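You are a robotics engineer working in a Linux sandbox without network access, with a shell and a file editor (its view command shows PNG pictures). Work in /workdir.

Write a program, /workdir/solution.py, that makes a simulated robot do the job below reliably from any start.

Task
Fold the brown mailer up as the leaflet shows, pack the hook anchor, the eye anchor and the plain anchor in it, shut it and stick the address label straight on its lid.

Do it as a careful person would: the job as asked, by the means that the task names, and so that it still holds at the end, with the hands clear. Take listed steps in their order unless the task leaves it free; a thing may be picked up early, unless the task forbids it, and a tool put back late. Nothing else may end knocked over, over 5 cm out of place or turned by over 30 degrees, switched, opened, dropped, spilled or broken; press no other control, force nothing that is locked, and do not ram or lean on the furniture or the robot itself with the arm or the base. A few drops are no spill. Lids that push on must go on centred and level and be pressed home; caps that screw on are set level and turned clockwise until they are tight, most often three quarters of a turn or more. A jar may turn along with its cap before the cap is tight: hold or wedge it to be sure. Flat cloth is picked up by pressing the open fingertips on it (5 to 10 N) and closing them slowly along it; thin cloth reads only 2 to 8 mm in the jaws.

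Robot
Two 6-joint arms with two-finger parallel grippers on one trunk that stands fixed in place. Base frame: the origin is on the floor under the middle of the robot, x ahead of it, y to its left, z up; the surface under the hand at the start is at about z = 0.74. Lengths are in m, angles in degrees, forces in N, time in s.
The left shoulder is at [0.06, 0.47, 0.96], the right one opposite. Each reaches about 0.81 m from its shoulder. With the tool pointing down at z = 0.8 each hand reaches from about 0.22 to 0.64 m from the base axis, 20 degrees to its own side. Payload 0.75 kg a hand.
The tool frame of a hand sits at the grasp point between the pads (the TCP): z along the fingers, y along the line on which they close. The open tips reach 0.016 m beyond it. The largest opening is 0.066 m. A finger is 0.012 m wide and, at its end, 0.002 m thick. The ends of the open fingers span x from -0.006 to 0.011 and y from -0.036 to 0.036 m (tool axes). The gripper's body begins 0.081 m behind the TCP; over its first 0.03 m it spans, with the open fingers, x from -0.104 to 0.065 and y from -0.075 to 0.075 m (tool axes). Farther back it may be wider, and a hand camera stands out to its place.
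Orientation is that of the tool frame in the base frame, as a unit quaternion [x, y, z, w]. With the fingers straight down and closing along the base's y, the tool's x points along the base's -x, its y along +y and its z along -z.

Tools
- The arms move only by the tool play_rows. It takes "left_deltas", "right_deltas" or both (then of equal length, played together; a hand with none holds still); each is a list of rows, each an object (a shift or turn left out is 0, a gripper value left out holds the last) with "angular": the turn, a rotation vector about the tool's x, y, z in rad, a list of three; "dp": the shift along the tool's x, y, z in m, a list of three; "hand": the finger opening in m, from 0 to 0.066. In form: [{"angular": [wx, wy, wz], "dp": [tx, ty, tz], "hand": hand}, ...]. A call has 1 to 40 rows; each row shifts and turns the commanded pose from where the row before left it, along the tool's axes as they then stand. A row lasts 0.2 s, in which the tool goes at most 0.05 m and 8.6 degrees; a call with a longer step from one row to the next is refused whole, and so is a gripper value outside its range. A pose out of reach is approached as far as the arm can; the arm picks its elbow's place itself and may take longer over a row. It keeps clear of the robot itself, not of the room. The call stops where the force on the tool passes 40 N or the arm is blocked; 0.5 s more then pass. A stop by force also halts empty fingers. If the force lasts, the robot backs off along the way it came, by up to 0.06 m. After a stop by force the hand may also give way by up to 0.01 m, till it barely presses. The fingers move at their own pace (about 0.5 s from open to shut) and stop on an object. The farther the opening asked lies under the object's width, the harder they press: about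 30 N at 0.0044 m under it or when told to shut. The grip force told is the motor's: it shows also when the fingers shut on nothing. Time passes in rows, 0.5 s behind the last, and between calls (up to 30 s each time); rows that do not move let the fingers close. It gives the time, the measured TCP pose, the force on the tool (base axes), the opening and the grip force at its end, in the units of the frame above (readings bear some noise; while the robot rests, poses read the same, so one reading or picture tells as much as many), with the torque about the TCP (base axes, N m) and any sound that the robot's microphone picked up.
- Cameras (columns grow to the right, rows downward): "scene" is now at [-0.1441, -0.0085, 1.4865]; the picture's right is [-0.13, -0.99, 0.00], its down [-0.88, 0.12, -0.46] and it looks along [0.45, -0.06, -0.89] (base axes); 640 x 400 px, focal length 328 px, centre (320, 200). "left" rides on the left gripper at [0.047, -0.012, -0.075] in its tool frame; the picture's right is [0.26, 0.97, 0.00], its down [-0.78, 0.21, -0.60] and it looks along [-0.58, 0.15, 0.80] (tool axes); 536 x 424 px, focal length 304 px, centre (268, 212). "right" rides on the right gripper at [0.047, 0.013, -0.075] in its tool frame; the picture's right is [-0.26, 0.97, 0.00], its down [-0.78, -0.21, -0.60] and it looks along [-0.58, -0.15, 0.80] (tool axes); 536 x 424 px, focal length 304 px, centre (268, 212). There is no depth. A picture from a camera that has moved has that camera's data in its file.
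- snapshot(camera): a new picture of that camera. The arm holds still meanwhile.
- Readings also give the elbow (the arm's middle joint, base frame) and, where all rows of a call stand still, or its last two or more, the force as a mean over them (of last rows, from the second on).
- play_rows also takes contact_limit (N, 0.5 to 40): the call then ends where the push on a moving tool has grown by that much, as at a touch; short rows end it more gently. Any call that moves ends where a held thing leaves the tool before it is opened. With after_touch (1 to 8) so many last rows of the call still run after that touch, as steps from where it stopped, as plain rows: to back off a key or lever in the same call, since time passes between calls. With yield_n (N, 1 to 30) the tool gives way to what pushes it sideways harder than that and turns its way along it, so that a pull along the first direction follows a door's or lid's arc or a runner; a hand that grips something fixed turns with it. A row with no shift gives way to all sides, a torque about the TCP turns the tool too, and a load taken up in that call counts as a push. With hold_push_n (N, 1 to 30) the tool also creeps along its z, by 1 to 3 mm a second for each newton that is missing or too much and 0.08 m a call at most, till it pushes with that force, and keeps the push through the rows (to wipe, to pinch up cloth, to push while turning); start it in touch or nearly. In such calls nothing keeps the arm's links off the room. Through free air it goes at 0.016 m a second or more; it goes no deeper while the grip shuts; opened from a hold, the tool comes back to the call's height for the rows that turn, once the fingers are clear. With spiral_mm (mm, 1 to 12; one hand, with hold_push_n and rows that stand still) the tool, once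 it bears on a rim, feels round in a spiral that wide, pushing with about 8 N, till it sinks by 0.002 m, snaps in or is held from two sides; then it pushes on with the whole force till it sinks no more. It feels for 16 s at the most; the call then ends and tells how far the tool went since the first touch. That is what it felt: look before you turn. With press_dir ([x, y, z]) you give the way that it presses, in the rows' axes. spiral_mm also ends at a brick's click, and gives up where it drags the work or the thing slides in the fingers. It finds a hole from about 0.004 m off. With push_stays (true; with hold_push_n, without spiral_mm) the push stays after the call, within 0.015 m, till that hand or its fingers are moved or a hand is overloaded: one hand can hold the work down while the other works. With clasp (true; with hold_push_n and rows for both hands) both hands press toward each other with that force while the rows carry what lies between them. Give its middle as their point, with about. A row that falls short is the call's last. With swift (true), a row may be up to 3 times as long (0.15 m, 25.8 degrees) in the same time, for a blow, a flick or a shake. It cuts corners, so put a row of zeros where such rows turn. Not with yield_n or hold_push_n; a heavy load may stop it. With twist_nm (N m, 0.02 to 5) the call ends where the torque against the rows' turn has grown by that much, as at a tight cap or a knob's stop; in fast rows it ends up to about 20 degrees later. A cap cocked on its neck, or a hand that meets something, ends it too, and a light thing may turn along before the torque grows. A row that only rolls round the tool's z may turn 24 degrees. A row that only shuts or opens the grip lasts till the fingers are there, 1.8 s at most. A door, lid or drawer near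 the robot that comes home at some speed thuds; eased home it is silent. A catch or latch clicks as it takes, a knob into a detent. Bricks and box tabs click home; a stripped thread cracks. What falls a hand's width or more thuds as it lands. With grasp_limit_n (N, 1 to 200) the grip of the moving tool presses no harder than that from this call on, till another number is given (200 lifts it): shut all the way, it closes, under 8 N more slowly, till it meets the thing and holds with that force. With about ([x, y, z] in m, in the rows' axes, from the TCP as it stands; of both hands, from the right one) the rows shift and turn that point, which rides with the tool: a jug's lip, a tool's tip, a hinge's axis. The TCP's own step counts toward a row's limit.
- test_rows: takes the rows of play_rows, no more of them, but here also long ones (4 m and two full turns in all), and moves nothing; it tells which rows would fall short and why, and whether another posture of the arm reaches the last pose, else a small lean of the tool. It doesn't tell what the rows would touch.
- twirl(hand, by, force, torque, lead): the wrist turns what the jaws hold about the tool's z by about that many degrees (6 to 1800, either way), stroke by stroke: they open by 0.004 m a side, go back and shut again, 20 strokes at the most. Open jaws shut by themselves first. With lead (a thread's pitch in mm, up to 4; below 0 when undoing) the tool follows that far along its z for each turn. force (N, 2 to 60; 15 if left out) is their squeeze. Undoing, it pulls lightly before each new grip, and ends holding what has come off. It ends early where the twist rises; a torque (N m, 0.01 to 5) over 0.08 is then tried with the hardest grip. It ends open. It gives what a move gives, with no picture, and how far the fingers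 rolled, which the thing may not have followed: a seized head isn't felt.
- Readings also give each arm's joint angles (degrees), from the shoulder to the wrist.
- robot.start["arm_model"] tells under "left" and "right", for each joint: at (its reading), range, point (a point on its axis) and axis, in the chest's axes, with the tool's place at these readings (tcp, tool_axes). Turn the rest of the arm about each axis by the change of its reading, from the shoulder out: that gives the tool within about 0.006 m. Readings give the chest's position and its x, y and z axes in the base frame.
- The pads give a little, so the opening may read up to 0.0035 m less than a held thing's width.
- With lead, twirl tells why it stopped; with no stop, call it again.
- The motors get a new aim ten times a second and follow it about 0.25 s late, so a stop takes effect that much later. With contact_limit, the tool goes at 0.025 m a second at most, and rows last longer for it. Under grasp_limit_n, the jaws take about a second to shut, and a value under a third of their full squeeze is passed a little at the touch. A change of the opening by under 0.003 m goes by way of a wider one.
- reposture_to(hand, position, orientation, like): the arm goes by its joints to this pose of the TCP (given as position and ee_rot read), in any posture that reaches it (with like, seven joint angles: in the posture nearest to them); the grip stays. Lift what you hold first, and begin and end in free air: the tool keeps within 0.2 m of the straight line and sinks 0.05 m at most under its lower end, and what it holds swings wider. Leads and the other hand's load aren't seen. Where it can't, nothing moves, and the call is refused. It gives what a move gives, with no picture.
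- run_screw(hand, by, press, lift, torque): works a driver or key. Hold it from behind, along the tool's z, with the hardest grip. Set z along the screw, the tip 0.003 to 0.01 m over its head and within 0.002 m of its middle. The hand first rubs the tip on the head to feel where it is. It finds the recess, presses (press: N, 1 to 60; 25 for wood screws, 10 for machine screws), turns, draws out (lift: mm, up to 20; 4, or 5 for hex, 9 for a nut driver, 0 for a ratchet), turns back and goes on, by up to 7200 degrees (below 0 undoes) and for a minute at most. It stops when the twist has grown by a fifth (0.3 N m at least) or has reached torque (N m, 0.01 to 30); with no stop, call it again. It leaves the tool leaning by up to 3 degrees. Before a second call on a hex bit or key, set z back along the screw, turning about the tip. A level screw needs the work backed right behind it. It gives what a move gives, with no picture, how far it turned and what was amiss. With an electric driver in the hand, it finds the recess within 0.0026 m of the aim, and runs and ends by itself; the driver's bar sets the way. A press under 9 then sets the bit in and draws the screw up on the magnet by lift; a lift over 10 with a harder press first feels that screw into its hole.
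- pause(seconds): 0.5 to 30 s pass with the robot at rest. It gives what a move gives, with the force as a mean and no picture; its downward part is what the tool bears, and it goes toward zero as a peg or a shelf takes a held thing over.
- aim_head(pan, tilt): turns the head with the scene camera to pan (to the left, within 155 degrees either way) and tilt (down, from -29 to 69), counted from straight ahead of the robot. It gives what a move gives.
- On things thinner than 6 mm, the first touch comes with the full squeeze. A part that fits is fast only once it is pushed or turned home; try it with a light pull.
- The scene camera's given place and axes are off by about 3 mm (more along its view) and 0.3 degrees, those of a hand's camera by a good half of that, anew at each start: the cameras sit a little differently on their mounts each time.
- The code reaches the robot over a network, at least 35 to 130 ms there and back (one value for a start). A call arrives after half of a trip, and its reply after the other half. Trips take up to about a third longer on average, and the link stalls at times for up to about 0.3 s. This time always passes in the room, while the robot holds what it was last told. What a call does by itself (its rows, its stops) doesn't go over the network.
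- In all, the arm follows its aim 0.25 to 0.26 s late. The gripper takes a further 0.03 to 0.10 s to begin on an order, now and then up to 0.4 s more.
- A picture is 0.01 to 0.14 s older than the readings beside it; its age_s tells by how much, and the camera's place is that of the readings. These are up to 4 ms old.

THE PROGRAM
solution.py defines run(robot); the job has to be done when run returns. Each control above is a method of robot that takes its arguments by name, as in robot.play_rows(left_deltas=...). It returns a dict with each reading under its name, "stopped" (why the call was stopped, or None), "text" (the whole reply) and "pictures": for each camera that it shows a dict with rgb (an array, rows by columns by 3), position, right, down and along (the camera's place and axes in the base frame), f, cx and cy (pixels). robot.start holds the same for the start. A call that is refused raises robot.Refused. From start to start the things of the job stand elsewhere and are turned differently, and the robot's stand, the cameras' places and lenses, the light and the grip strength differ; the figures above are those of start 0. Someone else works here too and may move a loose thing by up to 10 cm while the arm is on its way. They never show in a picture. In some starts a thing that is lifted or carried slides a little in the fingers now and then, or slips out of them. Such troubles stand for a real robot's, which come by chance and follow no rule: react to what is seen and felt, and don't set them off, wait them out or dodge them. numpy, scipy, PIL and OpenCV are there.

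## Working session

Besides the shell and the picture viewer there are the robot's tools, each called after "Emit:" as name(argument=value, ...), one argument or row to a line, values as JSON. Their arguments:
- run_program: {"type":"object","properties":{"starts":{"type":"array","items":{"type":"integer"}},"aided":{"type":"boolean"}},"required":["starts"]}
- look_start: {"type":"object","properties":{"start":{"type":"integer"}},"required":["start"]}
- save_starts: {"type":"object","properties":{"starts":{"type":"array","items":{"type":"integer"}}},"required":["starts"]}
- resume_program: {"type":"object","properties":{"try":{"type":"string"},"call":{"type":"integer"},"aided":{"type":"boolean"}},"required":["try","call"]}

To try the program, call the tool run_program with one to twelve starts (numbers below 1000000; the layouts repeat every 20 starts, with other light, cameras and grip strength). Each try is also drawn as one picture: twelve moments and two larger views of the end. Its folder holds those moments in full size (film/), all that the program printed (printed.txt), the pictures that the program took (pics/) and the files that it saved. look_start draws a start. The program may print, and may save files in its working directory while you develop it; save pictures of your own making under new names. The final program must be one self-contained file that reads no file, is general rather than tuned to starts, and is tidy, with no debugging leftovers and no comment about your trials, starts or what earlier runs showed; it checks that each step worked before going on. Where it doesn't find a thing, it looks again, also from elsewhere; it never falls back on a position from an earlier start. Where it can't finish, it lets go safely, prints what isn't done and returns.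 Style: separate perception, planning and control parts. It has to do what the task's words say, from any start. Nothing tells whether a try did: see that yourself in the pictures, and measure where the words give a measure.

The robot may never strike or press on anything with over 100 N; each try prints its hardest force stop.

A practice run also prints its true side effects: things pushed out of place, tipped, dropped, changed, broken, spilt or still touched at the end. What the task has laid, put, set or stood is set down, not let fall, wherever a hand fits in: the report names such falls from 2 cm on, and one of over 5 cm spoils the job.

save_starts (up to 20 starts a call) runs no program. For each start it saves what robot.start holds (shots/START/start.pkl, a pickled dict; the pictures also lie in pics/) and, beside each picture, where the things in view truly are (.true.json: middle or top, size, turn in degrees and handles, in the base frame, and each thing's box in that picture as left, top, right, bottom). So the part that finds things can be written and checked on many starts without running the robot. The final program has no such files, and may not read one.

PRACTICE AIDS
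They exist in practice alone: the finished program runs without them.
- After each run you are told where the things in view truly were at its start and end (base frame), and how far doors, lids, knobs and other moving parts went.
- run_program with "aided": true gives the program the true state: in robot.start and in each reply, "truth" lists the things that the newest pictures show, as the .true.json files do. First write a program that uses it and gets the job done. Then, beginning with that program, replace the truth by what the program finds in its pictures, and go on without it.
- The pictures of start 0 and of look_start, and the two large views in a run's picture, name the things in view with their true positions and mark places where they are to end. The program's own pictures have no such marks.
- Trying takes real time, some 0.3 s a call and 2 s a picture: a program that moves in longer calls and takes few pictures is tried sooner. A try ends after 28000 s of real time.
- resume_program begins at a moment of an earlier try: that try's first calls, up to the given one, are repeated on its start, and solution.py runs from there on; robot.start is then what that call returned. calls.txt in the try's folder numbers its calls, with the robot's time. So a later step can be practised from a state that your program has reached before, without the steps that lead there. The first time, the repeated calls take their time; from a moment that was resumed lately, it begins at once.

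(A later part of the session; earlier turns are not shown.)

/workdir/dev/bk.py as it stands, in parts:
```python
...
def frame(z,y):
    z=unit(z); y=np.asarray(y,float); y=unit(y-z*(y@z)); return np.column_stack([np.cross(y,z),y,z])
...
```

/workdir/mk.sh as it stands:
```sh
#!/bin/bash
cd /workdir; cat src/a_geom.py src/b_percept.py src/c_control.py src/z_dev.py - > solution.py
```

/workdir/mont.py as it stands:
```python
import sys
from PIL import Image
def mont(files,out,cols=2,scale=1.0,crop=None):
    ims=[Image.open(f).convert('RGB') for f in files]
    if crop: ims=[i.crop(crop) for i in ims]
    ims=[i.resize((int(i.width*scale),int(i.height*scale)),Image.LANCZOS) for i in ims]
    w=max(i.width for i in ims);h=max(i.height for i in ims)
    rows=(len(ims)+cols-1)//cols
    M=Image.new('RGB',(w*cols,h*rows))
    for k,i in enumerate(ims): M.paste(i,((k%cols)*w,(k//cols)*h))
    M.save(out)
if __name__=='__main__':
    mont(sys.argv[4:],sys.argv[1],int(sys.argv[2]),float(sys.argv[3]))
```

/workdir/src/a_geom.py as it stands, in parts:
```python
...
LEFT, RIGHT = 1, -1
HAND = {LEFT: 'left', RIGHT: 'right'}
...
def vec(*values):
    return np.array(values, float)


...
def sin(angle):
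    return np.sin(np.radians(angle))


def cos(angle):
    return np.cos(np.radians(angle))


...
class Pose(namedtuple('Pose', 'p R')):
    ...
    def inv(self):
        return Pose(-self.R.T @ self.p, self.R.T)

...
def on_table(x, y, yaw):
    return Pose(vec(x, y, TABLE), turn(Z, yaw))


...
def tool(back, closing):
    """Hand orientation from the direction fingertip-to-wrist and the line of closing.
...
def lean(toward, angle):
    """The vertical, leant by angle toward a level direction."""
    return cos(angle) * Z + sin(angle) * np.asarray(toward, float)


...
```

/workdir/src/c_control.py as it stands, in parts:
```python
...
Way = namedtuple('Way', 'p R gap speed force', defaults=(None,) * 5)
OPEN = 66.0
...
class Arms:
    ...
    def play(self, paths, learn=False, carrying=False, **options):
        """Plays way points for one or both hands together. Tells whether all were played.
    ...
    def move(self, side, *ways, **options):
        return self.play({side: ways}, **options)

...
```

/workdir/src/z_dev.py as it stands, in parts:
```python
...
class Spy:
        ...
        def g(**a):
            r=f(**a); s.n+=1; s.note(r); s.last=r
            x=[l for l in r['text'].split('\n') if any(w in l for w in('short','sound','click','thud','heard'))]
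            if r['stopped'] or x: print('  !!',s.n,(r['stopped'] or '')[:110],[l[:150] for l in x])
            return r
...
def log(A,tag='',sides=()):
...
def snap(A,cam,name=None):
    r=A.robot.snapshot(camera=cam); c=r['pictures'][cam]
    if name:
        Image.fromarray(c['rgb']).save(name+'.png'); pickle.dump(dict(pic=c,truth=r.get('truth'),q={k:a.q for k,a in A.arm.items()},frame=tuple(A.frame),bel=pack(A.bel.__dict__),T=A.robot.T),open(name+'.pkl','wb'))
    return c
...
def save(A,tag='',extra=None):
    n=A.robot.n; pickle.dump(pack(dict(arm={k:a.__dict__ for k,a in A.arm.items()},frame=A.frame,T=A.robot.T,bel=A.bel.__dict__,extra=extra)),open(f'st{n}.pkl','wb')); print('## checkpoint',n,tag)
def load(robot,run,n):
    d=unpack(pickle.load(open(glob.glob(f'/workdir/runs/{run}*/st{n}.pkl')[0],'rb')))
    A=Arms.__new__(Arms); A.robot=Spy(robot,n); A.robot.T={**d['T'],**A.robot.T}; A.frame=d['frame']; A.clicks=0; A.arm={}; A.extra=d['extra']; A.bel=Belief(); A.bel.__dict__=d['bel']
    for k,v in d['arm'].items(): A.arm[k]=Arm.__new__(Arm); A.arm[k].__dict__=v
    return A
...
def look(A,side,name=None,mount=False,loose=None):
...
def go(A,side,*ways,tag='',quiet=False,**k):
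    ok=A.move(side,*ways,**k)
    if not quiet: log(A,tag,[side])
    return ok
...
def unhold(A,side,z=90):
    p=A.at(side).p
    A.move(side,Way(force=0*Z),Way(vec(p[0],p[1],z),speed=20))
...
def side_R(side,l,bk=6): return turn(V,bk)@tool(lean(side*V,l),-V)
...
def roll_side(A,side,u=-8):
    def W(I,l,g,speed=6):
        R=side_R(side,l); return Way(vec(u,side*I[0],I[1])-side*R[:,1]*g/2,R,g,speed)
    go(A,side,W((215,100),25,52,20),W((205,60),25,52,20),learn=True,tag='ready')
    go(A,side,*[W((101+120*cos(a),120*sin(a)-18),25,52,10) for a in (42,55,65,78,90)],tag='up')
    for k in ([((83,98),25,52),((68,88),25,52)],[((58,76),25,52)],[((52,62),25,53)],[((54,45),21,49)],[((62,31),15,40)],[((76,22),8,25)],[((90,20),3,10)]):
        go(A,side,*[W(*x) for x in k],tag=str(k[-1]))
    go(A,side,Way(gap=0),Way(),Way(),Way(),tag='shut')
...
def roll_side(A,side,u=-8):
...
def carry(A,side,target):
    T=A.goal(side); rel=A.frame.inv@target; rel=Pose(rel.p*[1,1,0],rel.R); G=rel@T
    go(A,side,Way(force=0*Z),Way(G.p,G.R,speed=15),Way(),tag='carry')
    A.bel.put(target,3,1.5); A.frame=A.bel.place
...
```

```bash
cd /workdir; for r in 029_start18 031_start18 043_start18 044_start18; do echo "=== $r"; sed -n '/^def run(robot)/,$p' runs/$r/solution.py; done; cat runs/043_start18/printed.txt | cut -c1-220
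```

```text
=== 029_start18
def run(robot):
    A=load(robot,'018',12)
    drag2(A,on_table(340,25,0))
    save(A,'P1')
    A.move(RIGHT,Way(vec(-80,-118,70)))
    hold(A,LEFT,25,30,gap=0,back=lean(V,35),closing=V)
    nip(A,RIGHT,vec(-80,-148,0),-V,25,closing=-1,tag='ear')
    rebox(A); log(A,'nipped'); save(A)
    side=RIGHT; ear=('ear',FRONT,side); out=-V; hinge=vec(-80,-95,1.5)
    def Rr(th,ph,psi): return folded(ear,{'front':th,ear:ph}).R@tool(cos(psi)*side*V-sin(psi)*U,Z)
    def G(th,ph,psi): return folded(ear,{'front':th,ear:ph})(vec(-80,side*118,1.5)),Rr(th,ph,psi)
    R=Rr(15,45,15); g=36; off=R[:,1]*g/2
    s=hinge+65*out+off
    A.move(side,Way(s+110*Z,None,g),grasp_limit_n=200)
    A.reposture(side,s+90*Z,R,vec(46,28,136,127,32,-65)); print(A.arm[side].q); A.arm[side].bias[3:]=0
    A.move(side,Way(s+50*Z,R),Way(s+14*Z),learn=True)
    look(A,side)
    go(A,side,Way(s+5*Z,R),learn=True,tag='low')
    go(A,side,Way(s+0.5*Z,speed=3),Way(hinge+48*out+off+0.5*Z,speed=3),tag='under')
    def P(a,r): return hinge+r*(cos(a)*out+sin(a)*Z)+1.5*(sin(a)*out-cos(a)*Z)+off
    go(A,side,*[Way(P(a,r),speed=6) for a,r in ((15,45),(30,38),(45,24))],tag='scoop')
    go(A,side,Way(G(0,48,15)[0],gap=4,speed=4),Way(*G(15,45,15),gap=0,speed=4),Way(),Way(),tag='pinch')
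    snap(A,'right','pinch'); save(A,'pinched')
    for a in ((30,44,25),(50,32,35),(70,20,45),(90,-4,55),(110,-20,55),(130,-28,55),(156,-28,55)):
        go(A,side,Way(*G(*a),speed=4),tag=str(a))
    A.wait(6); snap(A,'scene','s150'); snap(A,'right','r150'); log(A,'held',[side])
    go(A,side,*[Way(*G(*a),speed=6) for a in ((130,-25,55),(110,-15,55),(90,0,55))],tag='back')
    p,R=G(90,0,55)
    go(A,side,Way(gap=30),Way(),Way(p-50*R[:,2],speed=10),tag='out')
    snap(A,'scene','end'); log(A,'end'); save(A,'end')
=== 031_start18
def run(robot):
    A=load(robot,'029',48)
    side=RIGHT
    A.move(side,Way(vec(0,-150,130)))
    A.reposture(side,vec(80,-118,80),tool(Z,V),NORMAL); A.arm[side].bias[3:]=0
    unhold(A,LEFT,30); hold(A,LEFT,5,20,gap=0,back=lean(V,20),closing=V)
    nip(A,RIGHT,vec(80,-148,0),-V,25,closing=-1,tag='ear')
    ear=('ear',BACK,side); out=-V; hinge=vec(80,-95,1.5)
    def Rr(th,ph,psi=35): return folded(ear,{'back':th,ear:ph}).R@tool(cos(psi)*side*V+sin(psi)*U,Z)
    def G(th,ph): return folded(ear,{'back':th,ear:ph})(vec(80,side*118,1.5)),Rr(th,ph)
    R=Rr(25,45); g=36; off=R[:,1]*g/2
    s=hinge+65*out+off
    A.move(side,Way(s+110*Z,None,g),grasp_limit_n=200)
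    A.reposture(side,s+90*Z,R,vec(30,50,80,-130,-70,150)); A.arm[side].bias[3:]=0
    A.move(side,Way(s+50*Z,R),Way(s+14*Z),learn=True)
    look(A,side)
    go(A,side,Way(s+5*Z,R),learn=True,tag='low')
    def P(a,r): return hinge+r*(cos(a)*out+sin(a)*Z)+1.5*(sin(a)*out-cos(a)*Z)+off
    go(A,side,Way(s+0.5*Z,speed=3),Way(hinge+48*out+off+0.5*Z,speed=3),*[Way(P(a,r),speed=6) for a,r in ((15,45),(30,38),(45,24))],tag='scoop')
    go(A,side,Way(G(0,48)[0],gap=4,speed=4),Way(*G(20,42),gap=0,speed=4),Way(),Way(),tag='pinch')
    go(A,side,Way(*G(50,18),speed=4),tag='50')
    unhold(A,LEFT,40); hold(A,LEFT,-20,204,gap=0,back=lean(V,10),closing=V)
    go(A,side,*[Way(*G(*a),speed=4) for a in ((70,5),(90,0),(110,-5),(130,-15),(140,-20),(155,-28))],tag='155')
    A.wait(6); snap(A,'scene','s150'); log(A,'held',[side])
    go(A,side,*[Way(*G(th,ph),speed=6) for th,ph in ((130,-15),(110,-5),(90,0))],tag='back')
    p,R=G(90,0)
    go(A,side,Way(gap=30),Way(),Way(p-50*R[:,2],speed=10),tag='out')
    rebox(A,1,.5); log(A,'walls'); save(A,'walls')
    R=ori(side,0,50,0)
    A.move(side,Way(vec(85,-165,55),R,0),Way(ear_pt(BACK,side,-10,20)),learn=True)
    look(A,side)
    go(A,side,*[Way(ear_pt(BACK,side,ph,o),R,speed=8) for ph,o in ((0,14),(20,10),(45,6),(70,4),(95,4))],tag='push1')
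    go(A,side,Way(ear_pt(BACK,side,50,12)),Way(vec(20,-175,80)),tag='out')
    R=ori(side,80,30,0)
    A.reposture(side,vec(10,-150,90),R,NORMAL); A.arm[side].bias[3:]=0
    A.move(side,Way(ear_pt(BACK,side,35,14,z=70),R),learn=True)
    look(A,side)
    for aa in (((35,14),(70,10),(100,8)),((130,8),),((155,6),)): go(A,side,*[Way(ear_pt(BACK,side,ph,o),R,speed=8) for ph,o in aa],tag='push2')
    A.wait(4); log(A)
    go(A,side,*[Way(ear_pt(BACK,side,ph,o),R,speed=12) for ph,o in ((130,8),(100,8),(75,10))],Way(ear_pt(BACK,side,75,10,z=75)),tag='free')
    R=ori(side,70,10,0)
    A.move(side,Way(ear_pt(FRONT,side,-10,16,z=75),R),learn=True)
    look(A,side)
    for aa in (((-10,16),(10,15),(30,16),(60,16),(90,16)),((125,20),),((155,18),)): go(A,side,*[Way(ear_pt(FRONT,side,ph,o),R,speed=8) for ph,o in aa],tag='push')
    A.wait(4); log(A)
    go(A,side,*[Way(ear_pt(FRONT,side,ph,o),R,speed=12) for ph,o in ((125,20),(100,18),(75,18))],Way(ear_pt(FRONT,side,75,18,z=75)),tag='free')
    rebox(A,1,.5); log(A,'ears'); save(A,'ears')
=== 043_start18
def run(robot):
    A=load(robot,'042',136)
    side=RIGHT
    unhold(A,LEFT,130)
    shove(A,side,on_table(345,-90,0))
    A.move(side,Way(vec(-8,-50,110),tool(lean(-V,20),-V),OPEN),learn=True); look(A,side)
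    hold(A,RIGHT,-8,-30,gap=0,back=lean(-V,20),closing=-V); save(A,'right done')
    side=LEFT
    nip(A,side,vec(-6,218.5,0),V,38,closing=-1)
    A.reposture(side,vec(60,200,130),ori(side,0,45,-60),FLIP)
    fold_ear(A,BACK,side)
    A.move(side,Way(vec(0,190,90)))
    fold_ear(A,FRONT,side); save(A,'ears')
    A.move(side,Way(vec(-8,190,90)))
    scoop_side(A,side); save(A,'scooped')
    roll_side(A,side); seat(A,side); unhold(A,RIGHT,110); snap(A,'scene','rolled'); log(A); save(A,'rolled')
=== 044_start18
def run(robot):
    A=load(robot,'043',188)
    A.move(LEFT,Way(vec(-8,100,130)))
    A.move(RIGHT,Way(vec(-20,-100,130),tool(Z,-V),OPEN))
    A.frame=WORLD
    A.play({RIGHT:[Way(vec(430,-300,880),tool(Z,-U),OPEN)],LEFT:[Way(vec(400,200,900),tool(Z,U),OPEN)]},learn=True)
    snap(A,'right','a0'); snap(A,'left','l0'); snap(A,'scene','s0')
    A.play({RIGHT:[Way(vec(396,-310,810))],LEFT:[Way(vec(450,280,880))]},learn=True)
    snap(A,'right','a1'); snap(A,'left','l1')
    A.play({RIGHT:[Way(vec(470,-310,810))],LEFT:[Way(vec(380,240,830),tool(lean(-U,50),V))]},learn=True)
    snap(A,'right','a2'); snap(A,'left','l2')
    A.play({RIGHT:[Way(vec(430,-330,900))],LEFT:[Way(vec(400,150,810),tool(lean(-U,30),U))]},learn=True)
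    snap(A,'right','a3'); snap(A,'left','l3')
    for k,t in A.robot.T.items():
        if 'mailer' not in k: print(t)
139 carry r(-4,-209,30) e(-1,-1,-2) F(5,6,-4) w8.5 | F=87 B=85 lfe=-13 rfe=90 lbe~-8 rbe=90 Lo~2 Ro=90 Rt=80 Ri=101 box(2,-111,1 y-1 t0)
140 up r(-8,-98,84) e(0,-3,-1) F(-1,1,-6) w26.6 | F=87 B=85 lfe=-13 rfe=90 lbe~-8 rbe=90 Lo~2 Ro=90 Rt=79 Ri=100 box(-4,2,1 y-1 t0)
142 look r 0.50 115 tipshift [6.2 1.9 0.2] box-true [-1.4 -3.7  0.3] 0.3
144 hold r(-6,-33,3) e(2,-3,-2) F(4,5,11) w0.1 | F=87 B=85 lfe=-13 rfe=90 lbe~-8 rbe=90 Lo~2 Ro=90 Rt=79 Ri=100 box(1,4,1 y-0 t0)
## checkpoint 144 right done
146 look l 0.63 88 tipshift [-2.8 -1.7 -0.5] box-true [-0.6 -2.7  0.3] -0.4
147 over l(-4,188,9) e(2,-0,-0) F(-6,8,4) w66.1 | F=87 B=85 lfe=-13 rfe~90 lbe=-8 rbe=90 Ro=90 Rt=79 Ri=100 box(1,3,1 y0 t0)
149 nip tips [ -7.6 156.3   4. ] [ -8.5 204.4  38.1] w 59.0 F [-7. 19. 24.]
149  | F=87 B=85 lfe=-13 rfe~90 lbe=-8 rbe=90 Ro=90 Lt=8 Rt=79 Li=34 Ri=100 box(1,2,1 y0 t0)
150 free l(-7,188,80) e(-1,3,-3) F(7,-13,-4) w66.1 | F=87 B=85 lfe=-13 rfe~90 lbe~-8 rbe=90 Ro=90 Rt=79 Li=13 Ri=100 box(1,2,1 y0 t0)
153 look l 0.63 86 tipshift [-14.1   6.5  -0.9] box-true [-0.8 -1.9  0.2] 0.0
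155 ear l(29,61,15) e(-2,3,-1) F(-5,8,7) w0.0 | F=87 B=83 lfe~-13 rfe=90 lbe=144 rbe=90 Ro=90 Rt=79 Li~13 Ri=100 lw~-3 box(1,2,1 y-0 t0)
157 free l(21,161,54) e(-1,3,-2) F(6,-6,-7) w0.0 | F=87 B=83 lfe~-13 rfe=90 lbe~147 rbe=90 Ro=90 Rt=79 Li=13 Ri=100 lw~-3 box(1,2,1 y-0 t0)
160 look l 0.62 51 tipshift [0.6 1.7 0.1] box-true [-0.5 -3.5  0.4] 0.3
162 ear l(-25,64,15) e(5,4,-1) F(-7,9,4) w0.2 | F=87 B=83 lfe=144 rfe=90 lbe=88 rbe=90 Ro=90 Rt=79 Li~13 Ri=100 lw~-3 box(0,2,1 y-0 t0)
164 free l(-20,159,52) e(1,2,-4) F(5,-5,-7) w0.2 | F=87 B=83 lfe=87 rfe=90 lbe~88 rbe=90 Ro=90 Rt=79 Li=13 Ri=100 lw~-3 box(0,2,1 y-0 t0)
## checkpoint 164 ears
167 look l 0.66 95 tipshift [-1.4 -1.8  0.3] box-true [-0.1 -0.9  0.4] -0.0
168 low l(-5,199,22) e(3,-1,0) F(-7,3,4) w65.8 | F=87 B=83 lfe=87 rfe=90 lbe~88 rbe=90 Ro=90 Rt=79 Li=13 Ri=100 lw~-3 box(0,1,1 y0 t0)
169 in l(-9,177,45) e(-1,2,-1) F(0,1,-7) w65.9 | F=87 B=83 lfe=87 rfe=90 lbe~88 rbe=90 Lo=8 Ro=90 Lt=4 Rt=79 Li=18 Ri=100 lw~-3 box(0,1,1 y0 t0)
170 45 l(-9,150,90) e(-1,3,-3) F(1,0,-6) w65.9 | F=87 B=83 lfe~87 rfe=90 lbe~88 rbe=90 Lo=28 Ro=90 Lt=8 Rt=79 Li=25 Ri=100 lw=-3 box(0,1,1 y0 t0)
171 75 l(-7,103,118) e(1,4,-3) F(-5,8,0) w65.9 | F=87 B=83 lfe=87 rfe=90 lbe~88 rbe=90 Lo~28 Ro=90 Lt=9 Rt=79 Li=25 Ri=100 lw=-3 box(0,1,1 y0 t0)
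172 90 l(-7,77,123) e(1,5,-3) F(-7,10,1) w65.9 | F=87 B=83 lfe=87 rfe=90 lbe~88 rbe=90 Lo~28 Ro=90 Lt=8 Rt=79 Li=25 Ri=100 lw=-3 box(0,1,1 y0 t0)
174 free l(-9,176,105) e(-1,4,-3) F(8,-7,-5) w65.8 | F=87 B=83 lfe~87 rfe=90 lbe~88 rbe=90 Lo=39 Ro=90 Rt=79 Li=15 Ri=100 lw=-3 box(0,1,1 y0 t0)
## checkpoint 174 scooped
178 look l 0.70 62 tipshift [-0.   0.7  0.2] box-true [ 1.  -2.2  0.4] 0.3
  !! 180 stopped in row 40 (left hand): the held thing left the tool; the commanded pose is now the measured one []
181 in l(-12,94,25) e(-4,-1,-5) F(3,-7,-5) w12.3 | F=87 B=84 lfe=90 rfe~90 lbe=90 rbe=90 Lo=90 Ro=90 Lt=70 Rt=79 Li=107 Ri=100 lw~-3 box(-2,3,1 y1 t0)
     tab [89.7, 69.7, 107.0] [88.6  3.4]
  !! 182  ['heard: click, click']
182 -7 l(-9,96,26) e(-1,1,-4) F(-8,14,6) w8.8 | F=86 B=84 lfe=90 rfe~90 lbe=90 rbe=90 Lo=90 Ro=90 Lt=80 Rt=79 Li=100 Ri=100 lw~-3 box(-2,4,1 y1 t0)
     tab [90.4, 79.9, 100.5] [92.1  2. ]
184 over l(-11,92,66) e(-3,1,-2) F(-8,13,1) w3.1 | F=86 B=84 lfe=90 rfe~90 lbe=90 rbe=90 Lo=90 Ro=90 Lt=79 Rt=79 Li=100 Ri=100 lw~-3 box(-2,4,1 y1 t0)
     tab [89.6, 78.9, 100.2] [90.8  2.2]
185 top l(-9,91,61) e(-1,-0,0) F(-6,9,23) w3.1 | F=86 B=84 lfe=90 rfe~90 lbe=90 rbe=90 Lo=90 Ro=90 Lt=84 Rt=79 Li=95 Ri=100 lw~-3 box(-2,4,1 y1 t0)
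     tab [90.4, 84.2, 95.1] [90.9  1.5]
186 off l(-8,96,65) e(0,3,-7) F(10,-15,-4) w3.1 | F=86 B=84 lfe=90 rfe~90 lbe=89 rbe=90 Lo=90 Ro=90 Lt=84 Rt=79 Li=95 Ri=100 lw~-3 box(-2,4,1 y1 t0)
     tab [89.5, 84.1, 95.1] [90.8  1.7]
188  | F=86 B~84 lfe=90 rfe~90 lbe=89 rbe~90 Lo=90 Ro=90 Lt=84 Rt=79 Li=95 Ri=100 lw=-3 box(-1,5,1 y1 t0)
## checkpoint 188 rolled
```

```bash
cd /workdir; cat dev/clear.py dev/dry.py dev/lid.py; ls dev runs/043_start18 runs/044_start18 v | head -120
```

```text
# offline clearance checker
import sys; sys.path.insert(0,'/workdir/src')
exec(open('/workdir/src/a_geom.py').read()); exec(open('/workdir/src/c_control.py').read())
np.set_printoptions(precision=1,suppress=True,linewidth=200)
def poly_pts(o,step=4):
    lo,hi=o.min(0),o.max(0); g=np.stack(np.meshgrid(np.arange(lo[0],hi[0],step),np.arange(lo[1],hi[1],step)),-1).reshape(-1,2)
    c=o.astype(np.float32); g=g[[cv2.pointPolygonTest(c,(float(a),float(b)),False)>=0 for a,b in g]]
    e=np.vstack([np.linspace(a,b,int(np.linalg.norm(b-a)/2)+2) for a,b in zip(o,np.roll(o,-1,0))])
    P=np.vstack([g,e]); return np.c_[P,np.full(len(P),1.5)]
PTS={n:poly_pts(p.outline) for n,p in PANELS.items()}
BOXES={'rail':((-34.5,25.5),(-75,75),(92,122)),'housing':((-106.5,-30),(-35,35),(100,150)),'cam':((25,60),(-25,25),(80,104)),'body':((-34,30),(-45,45),(122,216))}
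def gdist(P,g,smin=0):
    x,y,s=P[:,0],abs(P[:,1])-g/2,-P[:,2]; D={}
    D['finger']=np.max([smin-s,s-92,(abs(x)-5-.36*s)*.94,abs(x)-30,.096*np.maximum(s-10,0)-y,(y-2-.46*s)*.91,y-30],0)
    for n,b in BOXES.items():
        d=np.stack([np.maximum(r[0]-c,c-r[1]) for r,c in zip(b,(x,P[:,1],s))]); D[n]=np.where(d.max(0)>0,np.linalg.norm(np.maximum(d,0),axis=0),d.max(0))
    return D
def gpts(g):
    P=[]
    for s in np.arange(0,93,6.):
        for sg in (1,-1):
            for a in (1,0,-1):
                w=min(30,5+.36*s); P+=[(a*w,sg*(g/2+.096*max(s-10,0)),-s),(a*w,sg*(g/2+min(30,2+.46*s)),-s)]
    for b in BOXES.values():
        G=np.stack(np.meshgrid(*[np.linspace(r[0],r[1],int((r[1]-r[0])/12)+2) for r in b]),-1).reshape(-1,3)*[1,1,-1]; P+=list(G)
    return np.array(P)
def nm(n): return n if isinstance(n,str) else n[0]+''.join('+' if k>0 else '-' for k in n[1:])
Q0={1:vec(40,20,90,0,60,40),-1:vec(40,20,90,0,60,40)}
def check(side,p,R,g,angles={},box=on_table(320,0,0),other=None,lim=12,smin=6,q0=None,show=True,tag=''):
    T=Pose(np.asarray(p,float),R); out={}
    for n in PANELS:
        D=gdist(T.inv(folded(n,angles)(PTS[n])),g,smin)
        k=min(D,key=lambda k:D[k].min()); out[nm(n)+':'+k]=D[k].min()-1.5
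    G=gpts(g); far=G[:,2]<-30; W=(box@T)(G)
    out['table']=W[far,2].min()-TABLE
    out['plate']=np.maximum(W[:,0]-180,W[:,2]-830).min()
    out['tray']=np.max([W[:,1]+230,W[:,2]-np.where(W[:,1]<-255,775,757),240-W[:,0]],0).min()
    out['feeder']=np.max([190-W[:,1],W[:,2]-817,345-W[:,0]],0).min()
    if other is not None:
        D=gdist(T.inv(Pose(np.asarray(other[0],float),other[1])(gpts(other[2]))),g); out['other']=min(d.min() for d in D.values())-10
    q=inverse(side,box@T,Q0[side] if q0 is None else q0)
    if show: print(tag,np.round(p),'q',None if q is None else np.round(q).astype(int),' '.join(f'{k}={v:.0f}' for k,v in out.items() if v<lim))
    return out,q
# dry run of solution.py with a robot that follows its commands exactly
import sys,io,contextlib
exec(open('/workdir/dev/clear.py').read())
G=dict(); exec(compile(open('/workdir/solution.py').read(),'solution.py','exec'),G)
class Fake:
    class Refused(Exception): pass
    def __init__(s): s.start={}; s.t=0; s.A=None; s.worst={}
    def reply(s):
        r={'stopped':None,'text':'','pictures':{}}
        for sd,a in s.A.arm.items():
            q=s.q.get(sd); q=a.q_goal if q is None else q
            T=forward(sd,q)@Pose(-TIP,np.eye(3))
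            r.update({a.name+'_position':T.p/1000,a.name+'_ee_rot':Rotation.from_matrix(T.R).as_quat(),a.name+'_width':max(a.gap,0)/1000,a.name+'_ft_force':[0,0,0],a.name+'_joint angles':np.insert(q,2,0),a.name+'_grip_force':0})
        s.q={}; return r
    q={}
    def play_rows(s,**k): s.t+=0.7+0.2*len(k.get('left_deltas') or k.get('right_deltas')); return s.reply()
    def pause(s,seconds): s.t+=seconds; return s.reply()
    def reposture_to(s,hand,like,**k): s.t+=4; s.q={1 if hand=='left' else -1:np.delete(like,2)}; return s.reply()
    def snapshot(s,camera): return s.reply()
    def aim_head(s,**k): return s.reply()
F=Fake(); load0=G['load']
def load(robot,*a): F.A=load0(robot,*a); return F.A
G['load']=load
for n in ('look','snap','rebox','log','tips','save'): G[n]=lambda *a,**k:None
row0=G['Arm'].row_to; seen={}
def row_to(self,goal,gap,force):
    import traceback
    where=' '.join(f'{f.name}:{f.lineno}' for f in traceback.extract_stack() if f.filename=='solution.py' and f.name not in('go','move','play','row'))
    q=inverse(self.side,goal,self.q_goal)
    if q is None or (q<JOINT_LOW).any() or (q>JOINT_HIGH).any(): print('REACH',where,F.A.frame.inv(goal.p),q)
    r=row0(self,goal,gap,force)
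    P=gpts(gap); W=goal(P); far=P[:,2]<-30; o=F.A.arm[-self.side]
    m=dict(table=W[far,2].min()-TABLE,plate=np.maximum(W[:,0]-180,W[:,2]-830).min(),tray=np.max([W[:,1]+230,W[:,2]-np.where(W[:,1]<-255,775,757),240-W[:,0]],0).min(),feeder=np.max([190-W[:,1],W[:,2]-817,345-W[:,0]],0).min(),
       other=min(d.min() for d in gdist(goal.inv(o.goal(gpts(o.gap))),gap).values())-5,joint=min((q-JOINT_LOW).min(),(JOINT_HIGH-q).min()),q5=abs(q[4]))
    for k,v in m.items():
        if v<8 and v<seen.get((where,k),(99,))[0]: seen[where,k]=(v,F.A.frame.inv(goal.p).round(),q.round())
    return r
G['Arm'].row_to=row_to
try: G['run'](F)
finally:
    for (w,k),v in seen.items(): print(k,round(v[0]),w,v[1],v[2] if k in('joint','q5') else '')
    print('time',round(F.t))
exec(open('/workdir/dev/clear.py').read())
def ori(side,az,ln,roll):
    d=cos(az)*side*V-sin(az)*U
    return turn(np.cross(Z,d),ln)@turn(Z,side*roll)@tool(Z,side*U)
S={'front':87,'back':84}
for s in (1,-1):
    S.update({('ear',1,s):90,('ear',-1,s):90,('outer',s):90,('top',s):90,('inner',s):90})
box=on_table(385,0,0)
print('place')
for u,v,l in ((27,-2,25),(27,-2,22),(25,-2,20),(-17,-2,0),(-17,-2,-3),(5,44,13)):
    for z in (7,40,90):
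        R=tool(lean(-U,l),-U)
        check(-1,vec(u,v,z),R,22,S,box,q0=vec(40,20,90,0,60,-40),tag=f'l{l}')
print('wing')
def ang(th,ph,ps=0):
    b=np.interp(th,(-6,5),(84,88)); return {**S,'back':b,'lid':th+90-b,('wing',1):ph,('wing',-1):ph,'flap':ps}
for ln,roll in ((48,0),(48,-30),(55,-60)):
  for side in (-1,):
    for th,ph,o,d,a in ((-6,-12,20,34,68),(0,15,14,34,68),(5,35,11,33,68),(12,55,8,32,68),(15,80,5,30,68),(15,102,4,30,70),(35,102,4,28,72),(58,102,4,28,72)):
        A=ang(th,ph); p=folded(('wing',side),A)(vec(LID_U+a,side*(87+d),1.5-o))
        check(side,p,ori(side,0,ln,roll),0,A,box,q0=vec(35,35,110,90,35,-100) if roll==0 else vec(35,35,110,-90,-35,0),tag=f'{ln} {roll} {th} {ph}',smin=0)
print('flap')
H=(vec(-20,-95,61),tool(lean(-V,25),-V),3)
for cl in (U,-U):
  for th,ps,l,r in ((45,0,-5,30),(52,30,0,30),(54,60,8,30),(54,85,15,28),(55,106,22,26),(64,106,25,24),(72,104,25,22),(76,100,25,20)):
    A=ang(th,88,ps); R=tool(lean(-U,l),cl); g=45; p=folded('flap',A)(vec(FLAP_U+r,0,-1.5))+R[:,1]*np.sign(cl[0])*g/2
    check(1,p,R,g,A,box,other=H,q0=vec(40,20,90,0,60,-40 if cl[0]>0 else 130),tag=f'{th} {ps}',smin=0)
dev:
base0.py
base1.py
base2.py
bk.py
clear.py
dry.py
f1.py
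f2.py
f3.py
f4.py
f5.py
fit0.py
kin.py
lid.py
opt.py
pv.py
q.py
rect.py
slot.py
t1.py
t2.py
t3.py
t4.py

runs/043_start18:
calls.txt
film
film.png
pics
printed.txt
rolled.pkl
rolled.png
solution.py
st144.pkl
st164.pkl
st174.pkl
st188.pkl
v142.pkl
v142.png
v146.pkl
v146.png
v153.pkl
v153.png
v160.pkl
v160.png
v167.pkl
v167.png
v178.pkl
v178.png

runs/044_start18:
a0.pkl
a0.png
a1.pkl
a1.png
a2.pkl
a2.png
a3.pkl
a3.png
calls.txt
film
film.png
l0.pkl
l0.png
l1.pkl
l1.png
l2.pkl
l2.png
l3.pkl
l3.png
pics
printed.txt
s0.pkl
s0.png
solution.py

v:
a.png
b.png
g0.png
g45c.png
g90.png
g90c.png
gm90.png
leaf1.png
leaf2.png
leaf3.png
leaf4.png
```

View /workdir/runs/043_start18/rolled.png

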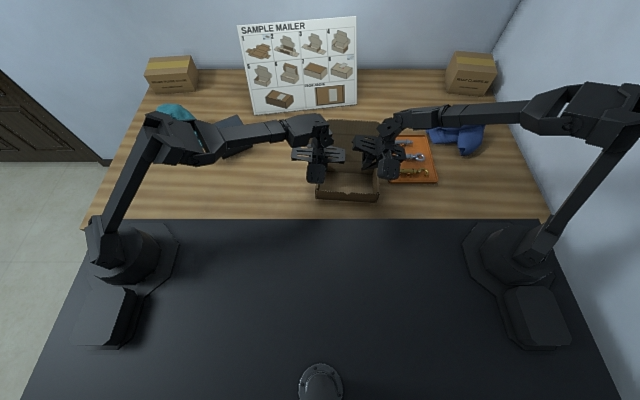

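```bash
cd /workdir; python3 mont.py v/a.png 2 1 v/leaf1.png v/leaf2.png v/leaf3.png v/leaf4.png; python3 -c "
from PIL import Image; print(Image.open('v/a.png').size)"; tail -12 runs/044_start18/printed.txt | cut -c1-600
```

```text
(1072, 848)
{'name': 'hook anchor', 'centre': [0.396, -0.319, 0.755], 'size': [0.116, 0.038, 0.021], 'yaw': -90.0, 'tilt': 8, 'foot_top_z': [0.736, 0.773]}
{'name': 'eye anchor', 'centre': [0.461, -0.319, 0.755], 'size': [0.116, 0.04, 0.021], 'yaw': -90.0, 'tilt': 8, 'foot_top_z': [0.736, 0.773]}
{'name': 'plain anchor', 'centre': [0.527, -0.3, 0.756], 'size': [0.08, 0.02, 0.021], 'yaw': -90.0, 'tilt': 5, 'foot_top_z': [0.745, 0.767]}
{'name': 'address label', 'centre': [0.493, 0.302, 0.815], 'size': [0.055, 0.08, 0.0], 'yaw': -59.0, 'tilt': 0, 'foot_top_z': [0.815, 0.816]}
{'name': 'orange sample tray', 'centre': [0.46, -0.315, 0.748], 'size': [0.17, 0.215, 0.016], 'yaw': -90.0, 'tilt': 0, 'foot_top_z': [0.74, 0.756]}
{'name': 'label feeder', 'centre': [0.53, 0.324, 0.777], 'size': [0.12, 0.118, 0.075], 'yaw': -59.0, 'tilt': 0, 'foot_top_z': [0.74, 0.815]}
```

View /workdir/v/a.png

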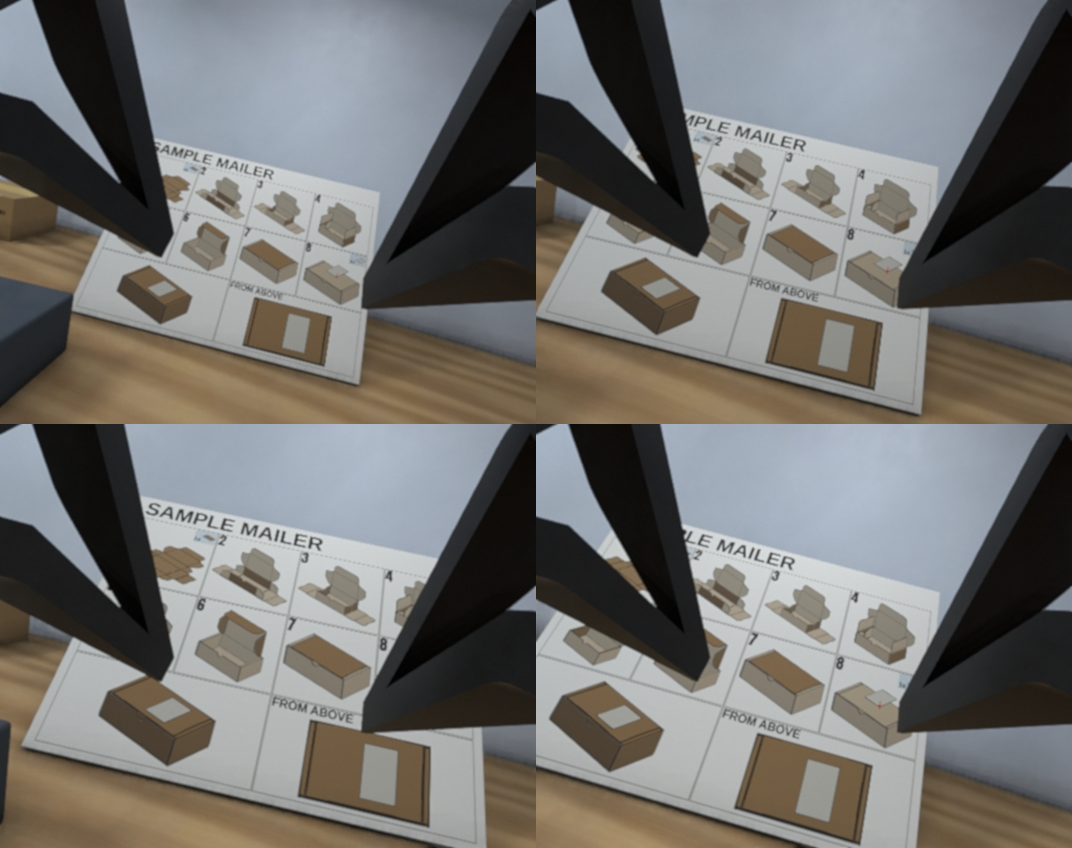

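```bash
cd /workdir; python3 mont.py v/b.png 3 1 runs/044_start18/a0.png runs/044_start18/a1.png runs/044_start18/a3.png runs/044_start18/l0.png runs/044_start18/l1.png runs/044_start18/l2.png
```

```text
(no output)
```

View /workdir/v/b.png

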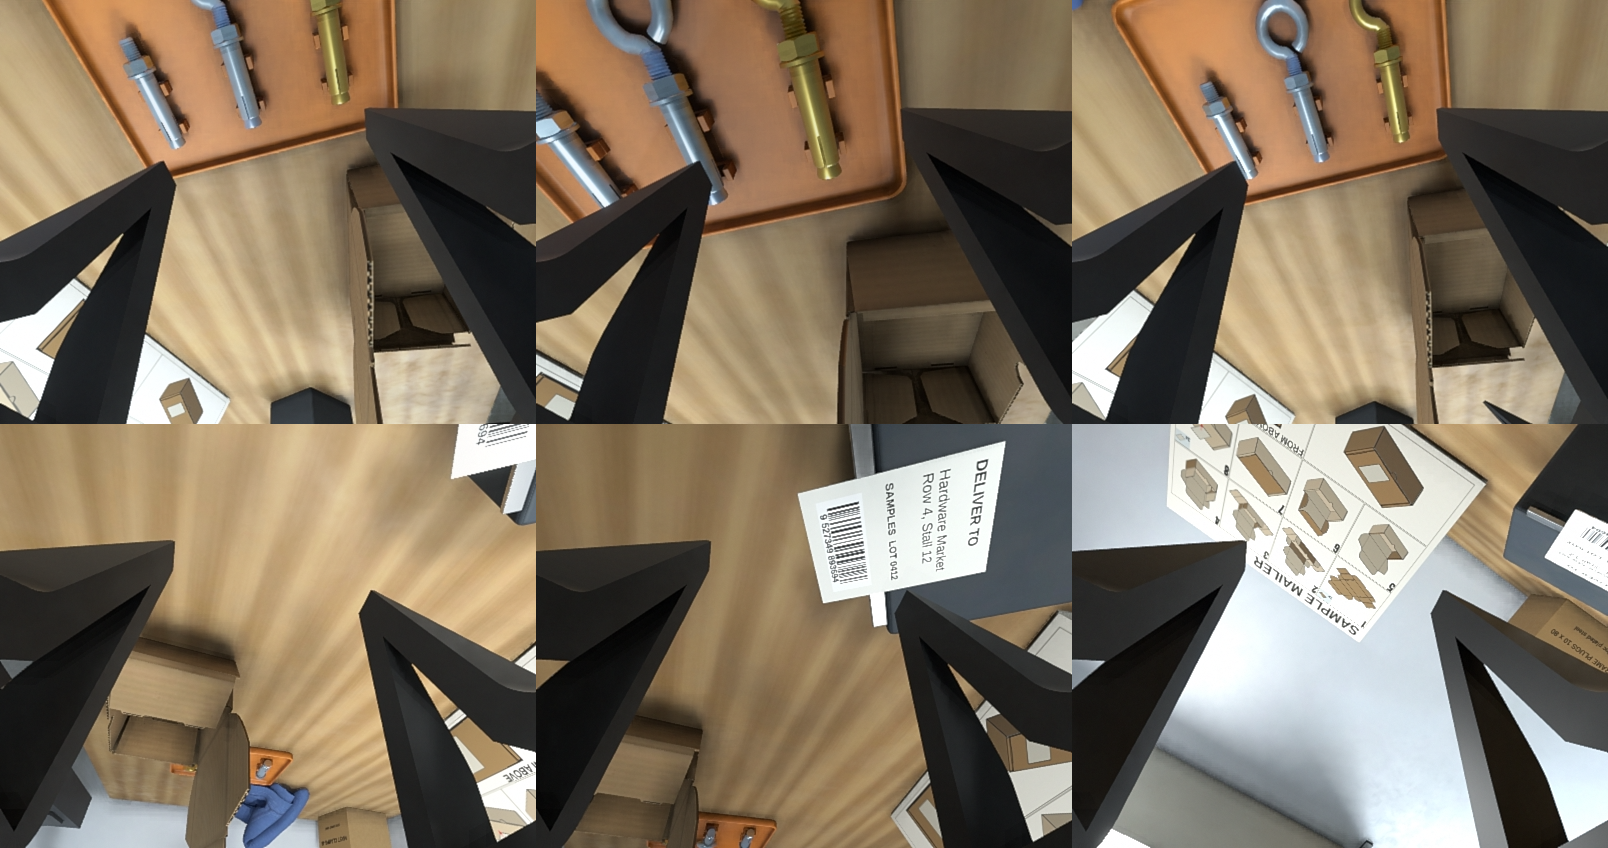

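```bash
cd /workdir; cat >> src/z_dev.py <<'E'
def seat2(A):
    A.play({s:[Way(vec(-8,s*95,85),side_R(s,8,0),OPEN,None,0*Z)] for s in HAND},learn=True)
    for s in HAND: look(A,s)
    A.play({s:[Way(vec(-8,s*92,70),side_R(s,5,0),3),Way()] for s in HAND},learn=True)
    A.play({s:[Way(vec(-8,s*91,61),speed=4),Way(force=-26*Z),Way()] for s in HAND}); log(A,'seat',HAND)
    A.play({s:[Way(force=0*Z),Way(vec(-8,s*95,110))] for s in HAND}); log(A,'off')
def anchor(A,name):
    t=A.robot.T[name+' anchor']; c=A.frame.inv(1000*vec(*t['centre'])); d=A.frame.R.T@vec(cos(t['yaw']),sin(t['yaw']),0)
    return c,d,1000*t['size'][0]
def pack_one(A,name,u,v,ln):
    side=RIGHT; c,d,L=anchor(A,name); g=c+(33-L/2)*d; g[2]=11
    R=tool(Z,np.cross(d,Z))
    A.move(side,Way(g+100*Z,R,36),Way(g+25*Z),learn=True)
    go(A,side,Way(g+8*Z,speed=8),learn=True,tag='over')
    go(A,side,Way(g,speed=4),Way(gap=0),Way(),Way(),tag='grip')
    Rp=tool(lean(-U,ln),-U); P=vec(u,v,7); b=-Rp[:,2]
    go(A,side,Way(g+20*Z,speed=8),Way(vec(g[0],g[1]+20,85)),Way(vec(-25,-170,85),Rp),Way(P+85*b),Way(P+30*b,speed=15),learn=True,carrying=True,tag='carry')
    snap(A,'right',name+'_in')
    go(A,side,Way(P+10*b,speed=8),learn=True,carrying=True)
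    go(A,side,Way(P,speed=3),Way(),carrying=True,tag='down')
    go(A,side,Way(gap=24),Way(),Way(P+40*b,speed=10),Way(P+95*b),Way(vec(-25,-170,100)),tag='up')
    snap(A,'scene'); t=A.robot.T[name+' anchor']; print(name,anchor(A,name)[0],t['yaw'],t['tilt'])
E
./mk.sh <<'E'
def run(robot):
    A=load(robot,'043',174)
    side=LEFT
    roll_side(A,side)
    unhold(A,RIGHT,130)
    A.move(side,Way(gap=0),Way(),Way())
    carry(A,side,on_table(385,0,0))
    go(A,side,Way(gap=26),Way(),Way(vec(-8,side*95,85),speed=15),tag='up')
    seat2(A); save(A,'seated')
    A.move(LEFT,Way(vec(-8,220,160)))
    A.move(RIGHT,Way(vec(-30,-200,130)),Way(vec(20,-300,130),tool(Z,-U)))
    snap(A,'scene')
    for n,a in (('hook',(27,-2,25)),('eye',(-17,-2,0)),('plain',(5,44,13))):
        pack_one(A,n,*a)
    snap(A,'scene','packed'); save(A,'packed')
E
python3 dev/dry.py | grep -v 'tab \['
```

```text
hook [  11.  -319.    14.6] -90.0 8
eye [  76.  -319.    14.6] -90.0 8
plain [ 142.  -300.    15.6] -90.0 5
feeder -6 run:1088 roll_side:1051 send:676 rows:670 [-16. 228.  51.] 
feeder -3 run:1088 roll_side:1052 send:676 rows:670 [-15. 220.  51.] 
other -6 run:1088 roll_side:1055 send:676 rows:670 [-8. 95. 30.] 
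other -6 run:1088 roll_side:1056 send:676 rows:670 [-8. 95. 30.] 
other 6 run:1089 unhold:827 send:676 rows:670 [ -9. -31.  41.] 
tray 1 run:1098 pack_one:1075 send:676 rows:670 [  11. -294.   36.] 
tray -16 run:1098 pack_one:1076 send:676 rows:670 [  11. -294.   19.] 
tray -24 run:1098 pack_one:1077 send:676 rows:670 [  11. -294.   11.] 
tray -17 run:1098 pack_one:1079 send:676 rows:670 [  11. -294.   18.] 
joint 6 run:1098 pack_one:1081 send:676 rows:670 [ 3. 44. 17.] [ 62.  64.  39. -12.  71. -25.]
joint 4 run:1098 pack_one:1082 send:676 rows:670 [ 5. 44.  7.] [ 61.  66.  38. -12.  70. -25.]
joint 4 run:1098 pack_one:1083 send:676 rows:670 [ 5. 44.  7.] [ 61.  66.  38. -12.  70. -25.]
other 1 run:1098 pack_one:1083 send:676 rows:670 [-16.  44. 100.] 
time 90
```

```bash
cd /workdir; sed -i 's/on_table(385,0,0))$/on_table(385,-15,0))/; s/Way(vec(-8,220,160))/Way(vec(-8,270,170))/' solution.py; tail -18 solution.py | head -12
```

```text
    go(A,side,Way(P,speed=3),Way(),carrying=True,tag='down')
    go(A,side,Way(gap=24),Way(),Way(P+40*b,speed=10),Way(P+95*b),Way(vec(-25,-170,100)),tag='up')
    snap(A,'scene'); t=A.robot.T[name+' anchor']; print(name,anchor(A,name)[0],t['yaw'],t['tilt'])
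def run(robot):
    A=load(robot,'043',174)
    side=LEFT
    roll_side(A,side)
    unhold(A,RIGHT,130)
    A.move(side,Way(gap=0),Way(),Way())
    carry(A,side,on_table(385,-15,0))
    go(A,side,Way(gap=26),Way(),Way(vec(-8,side*95,85),speed=15),tag='up')
    seat2(A); save(A,'seated')
```

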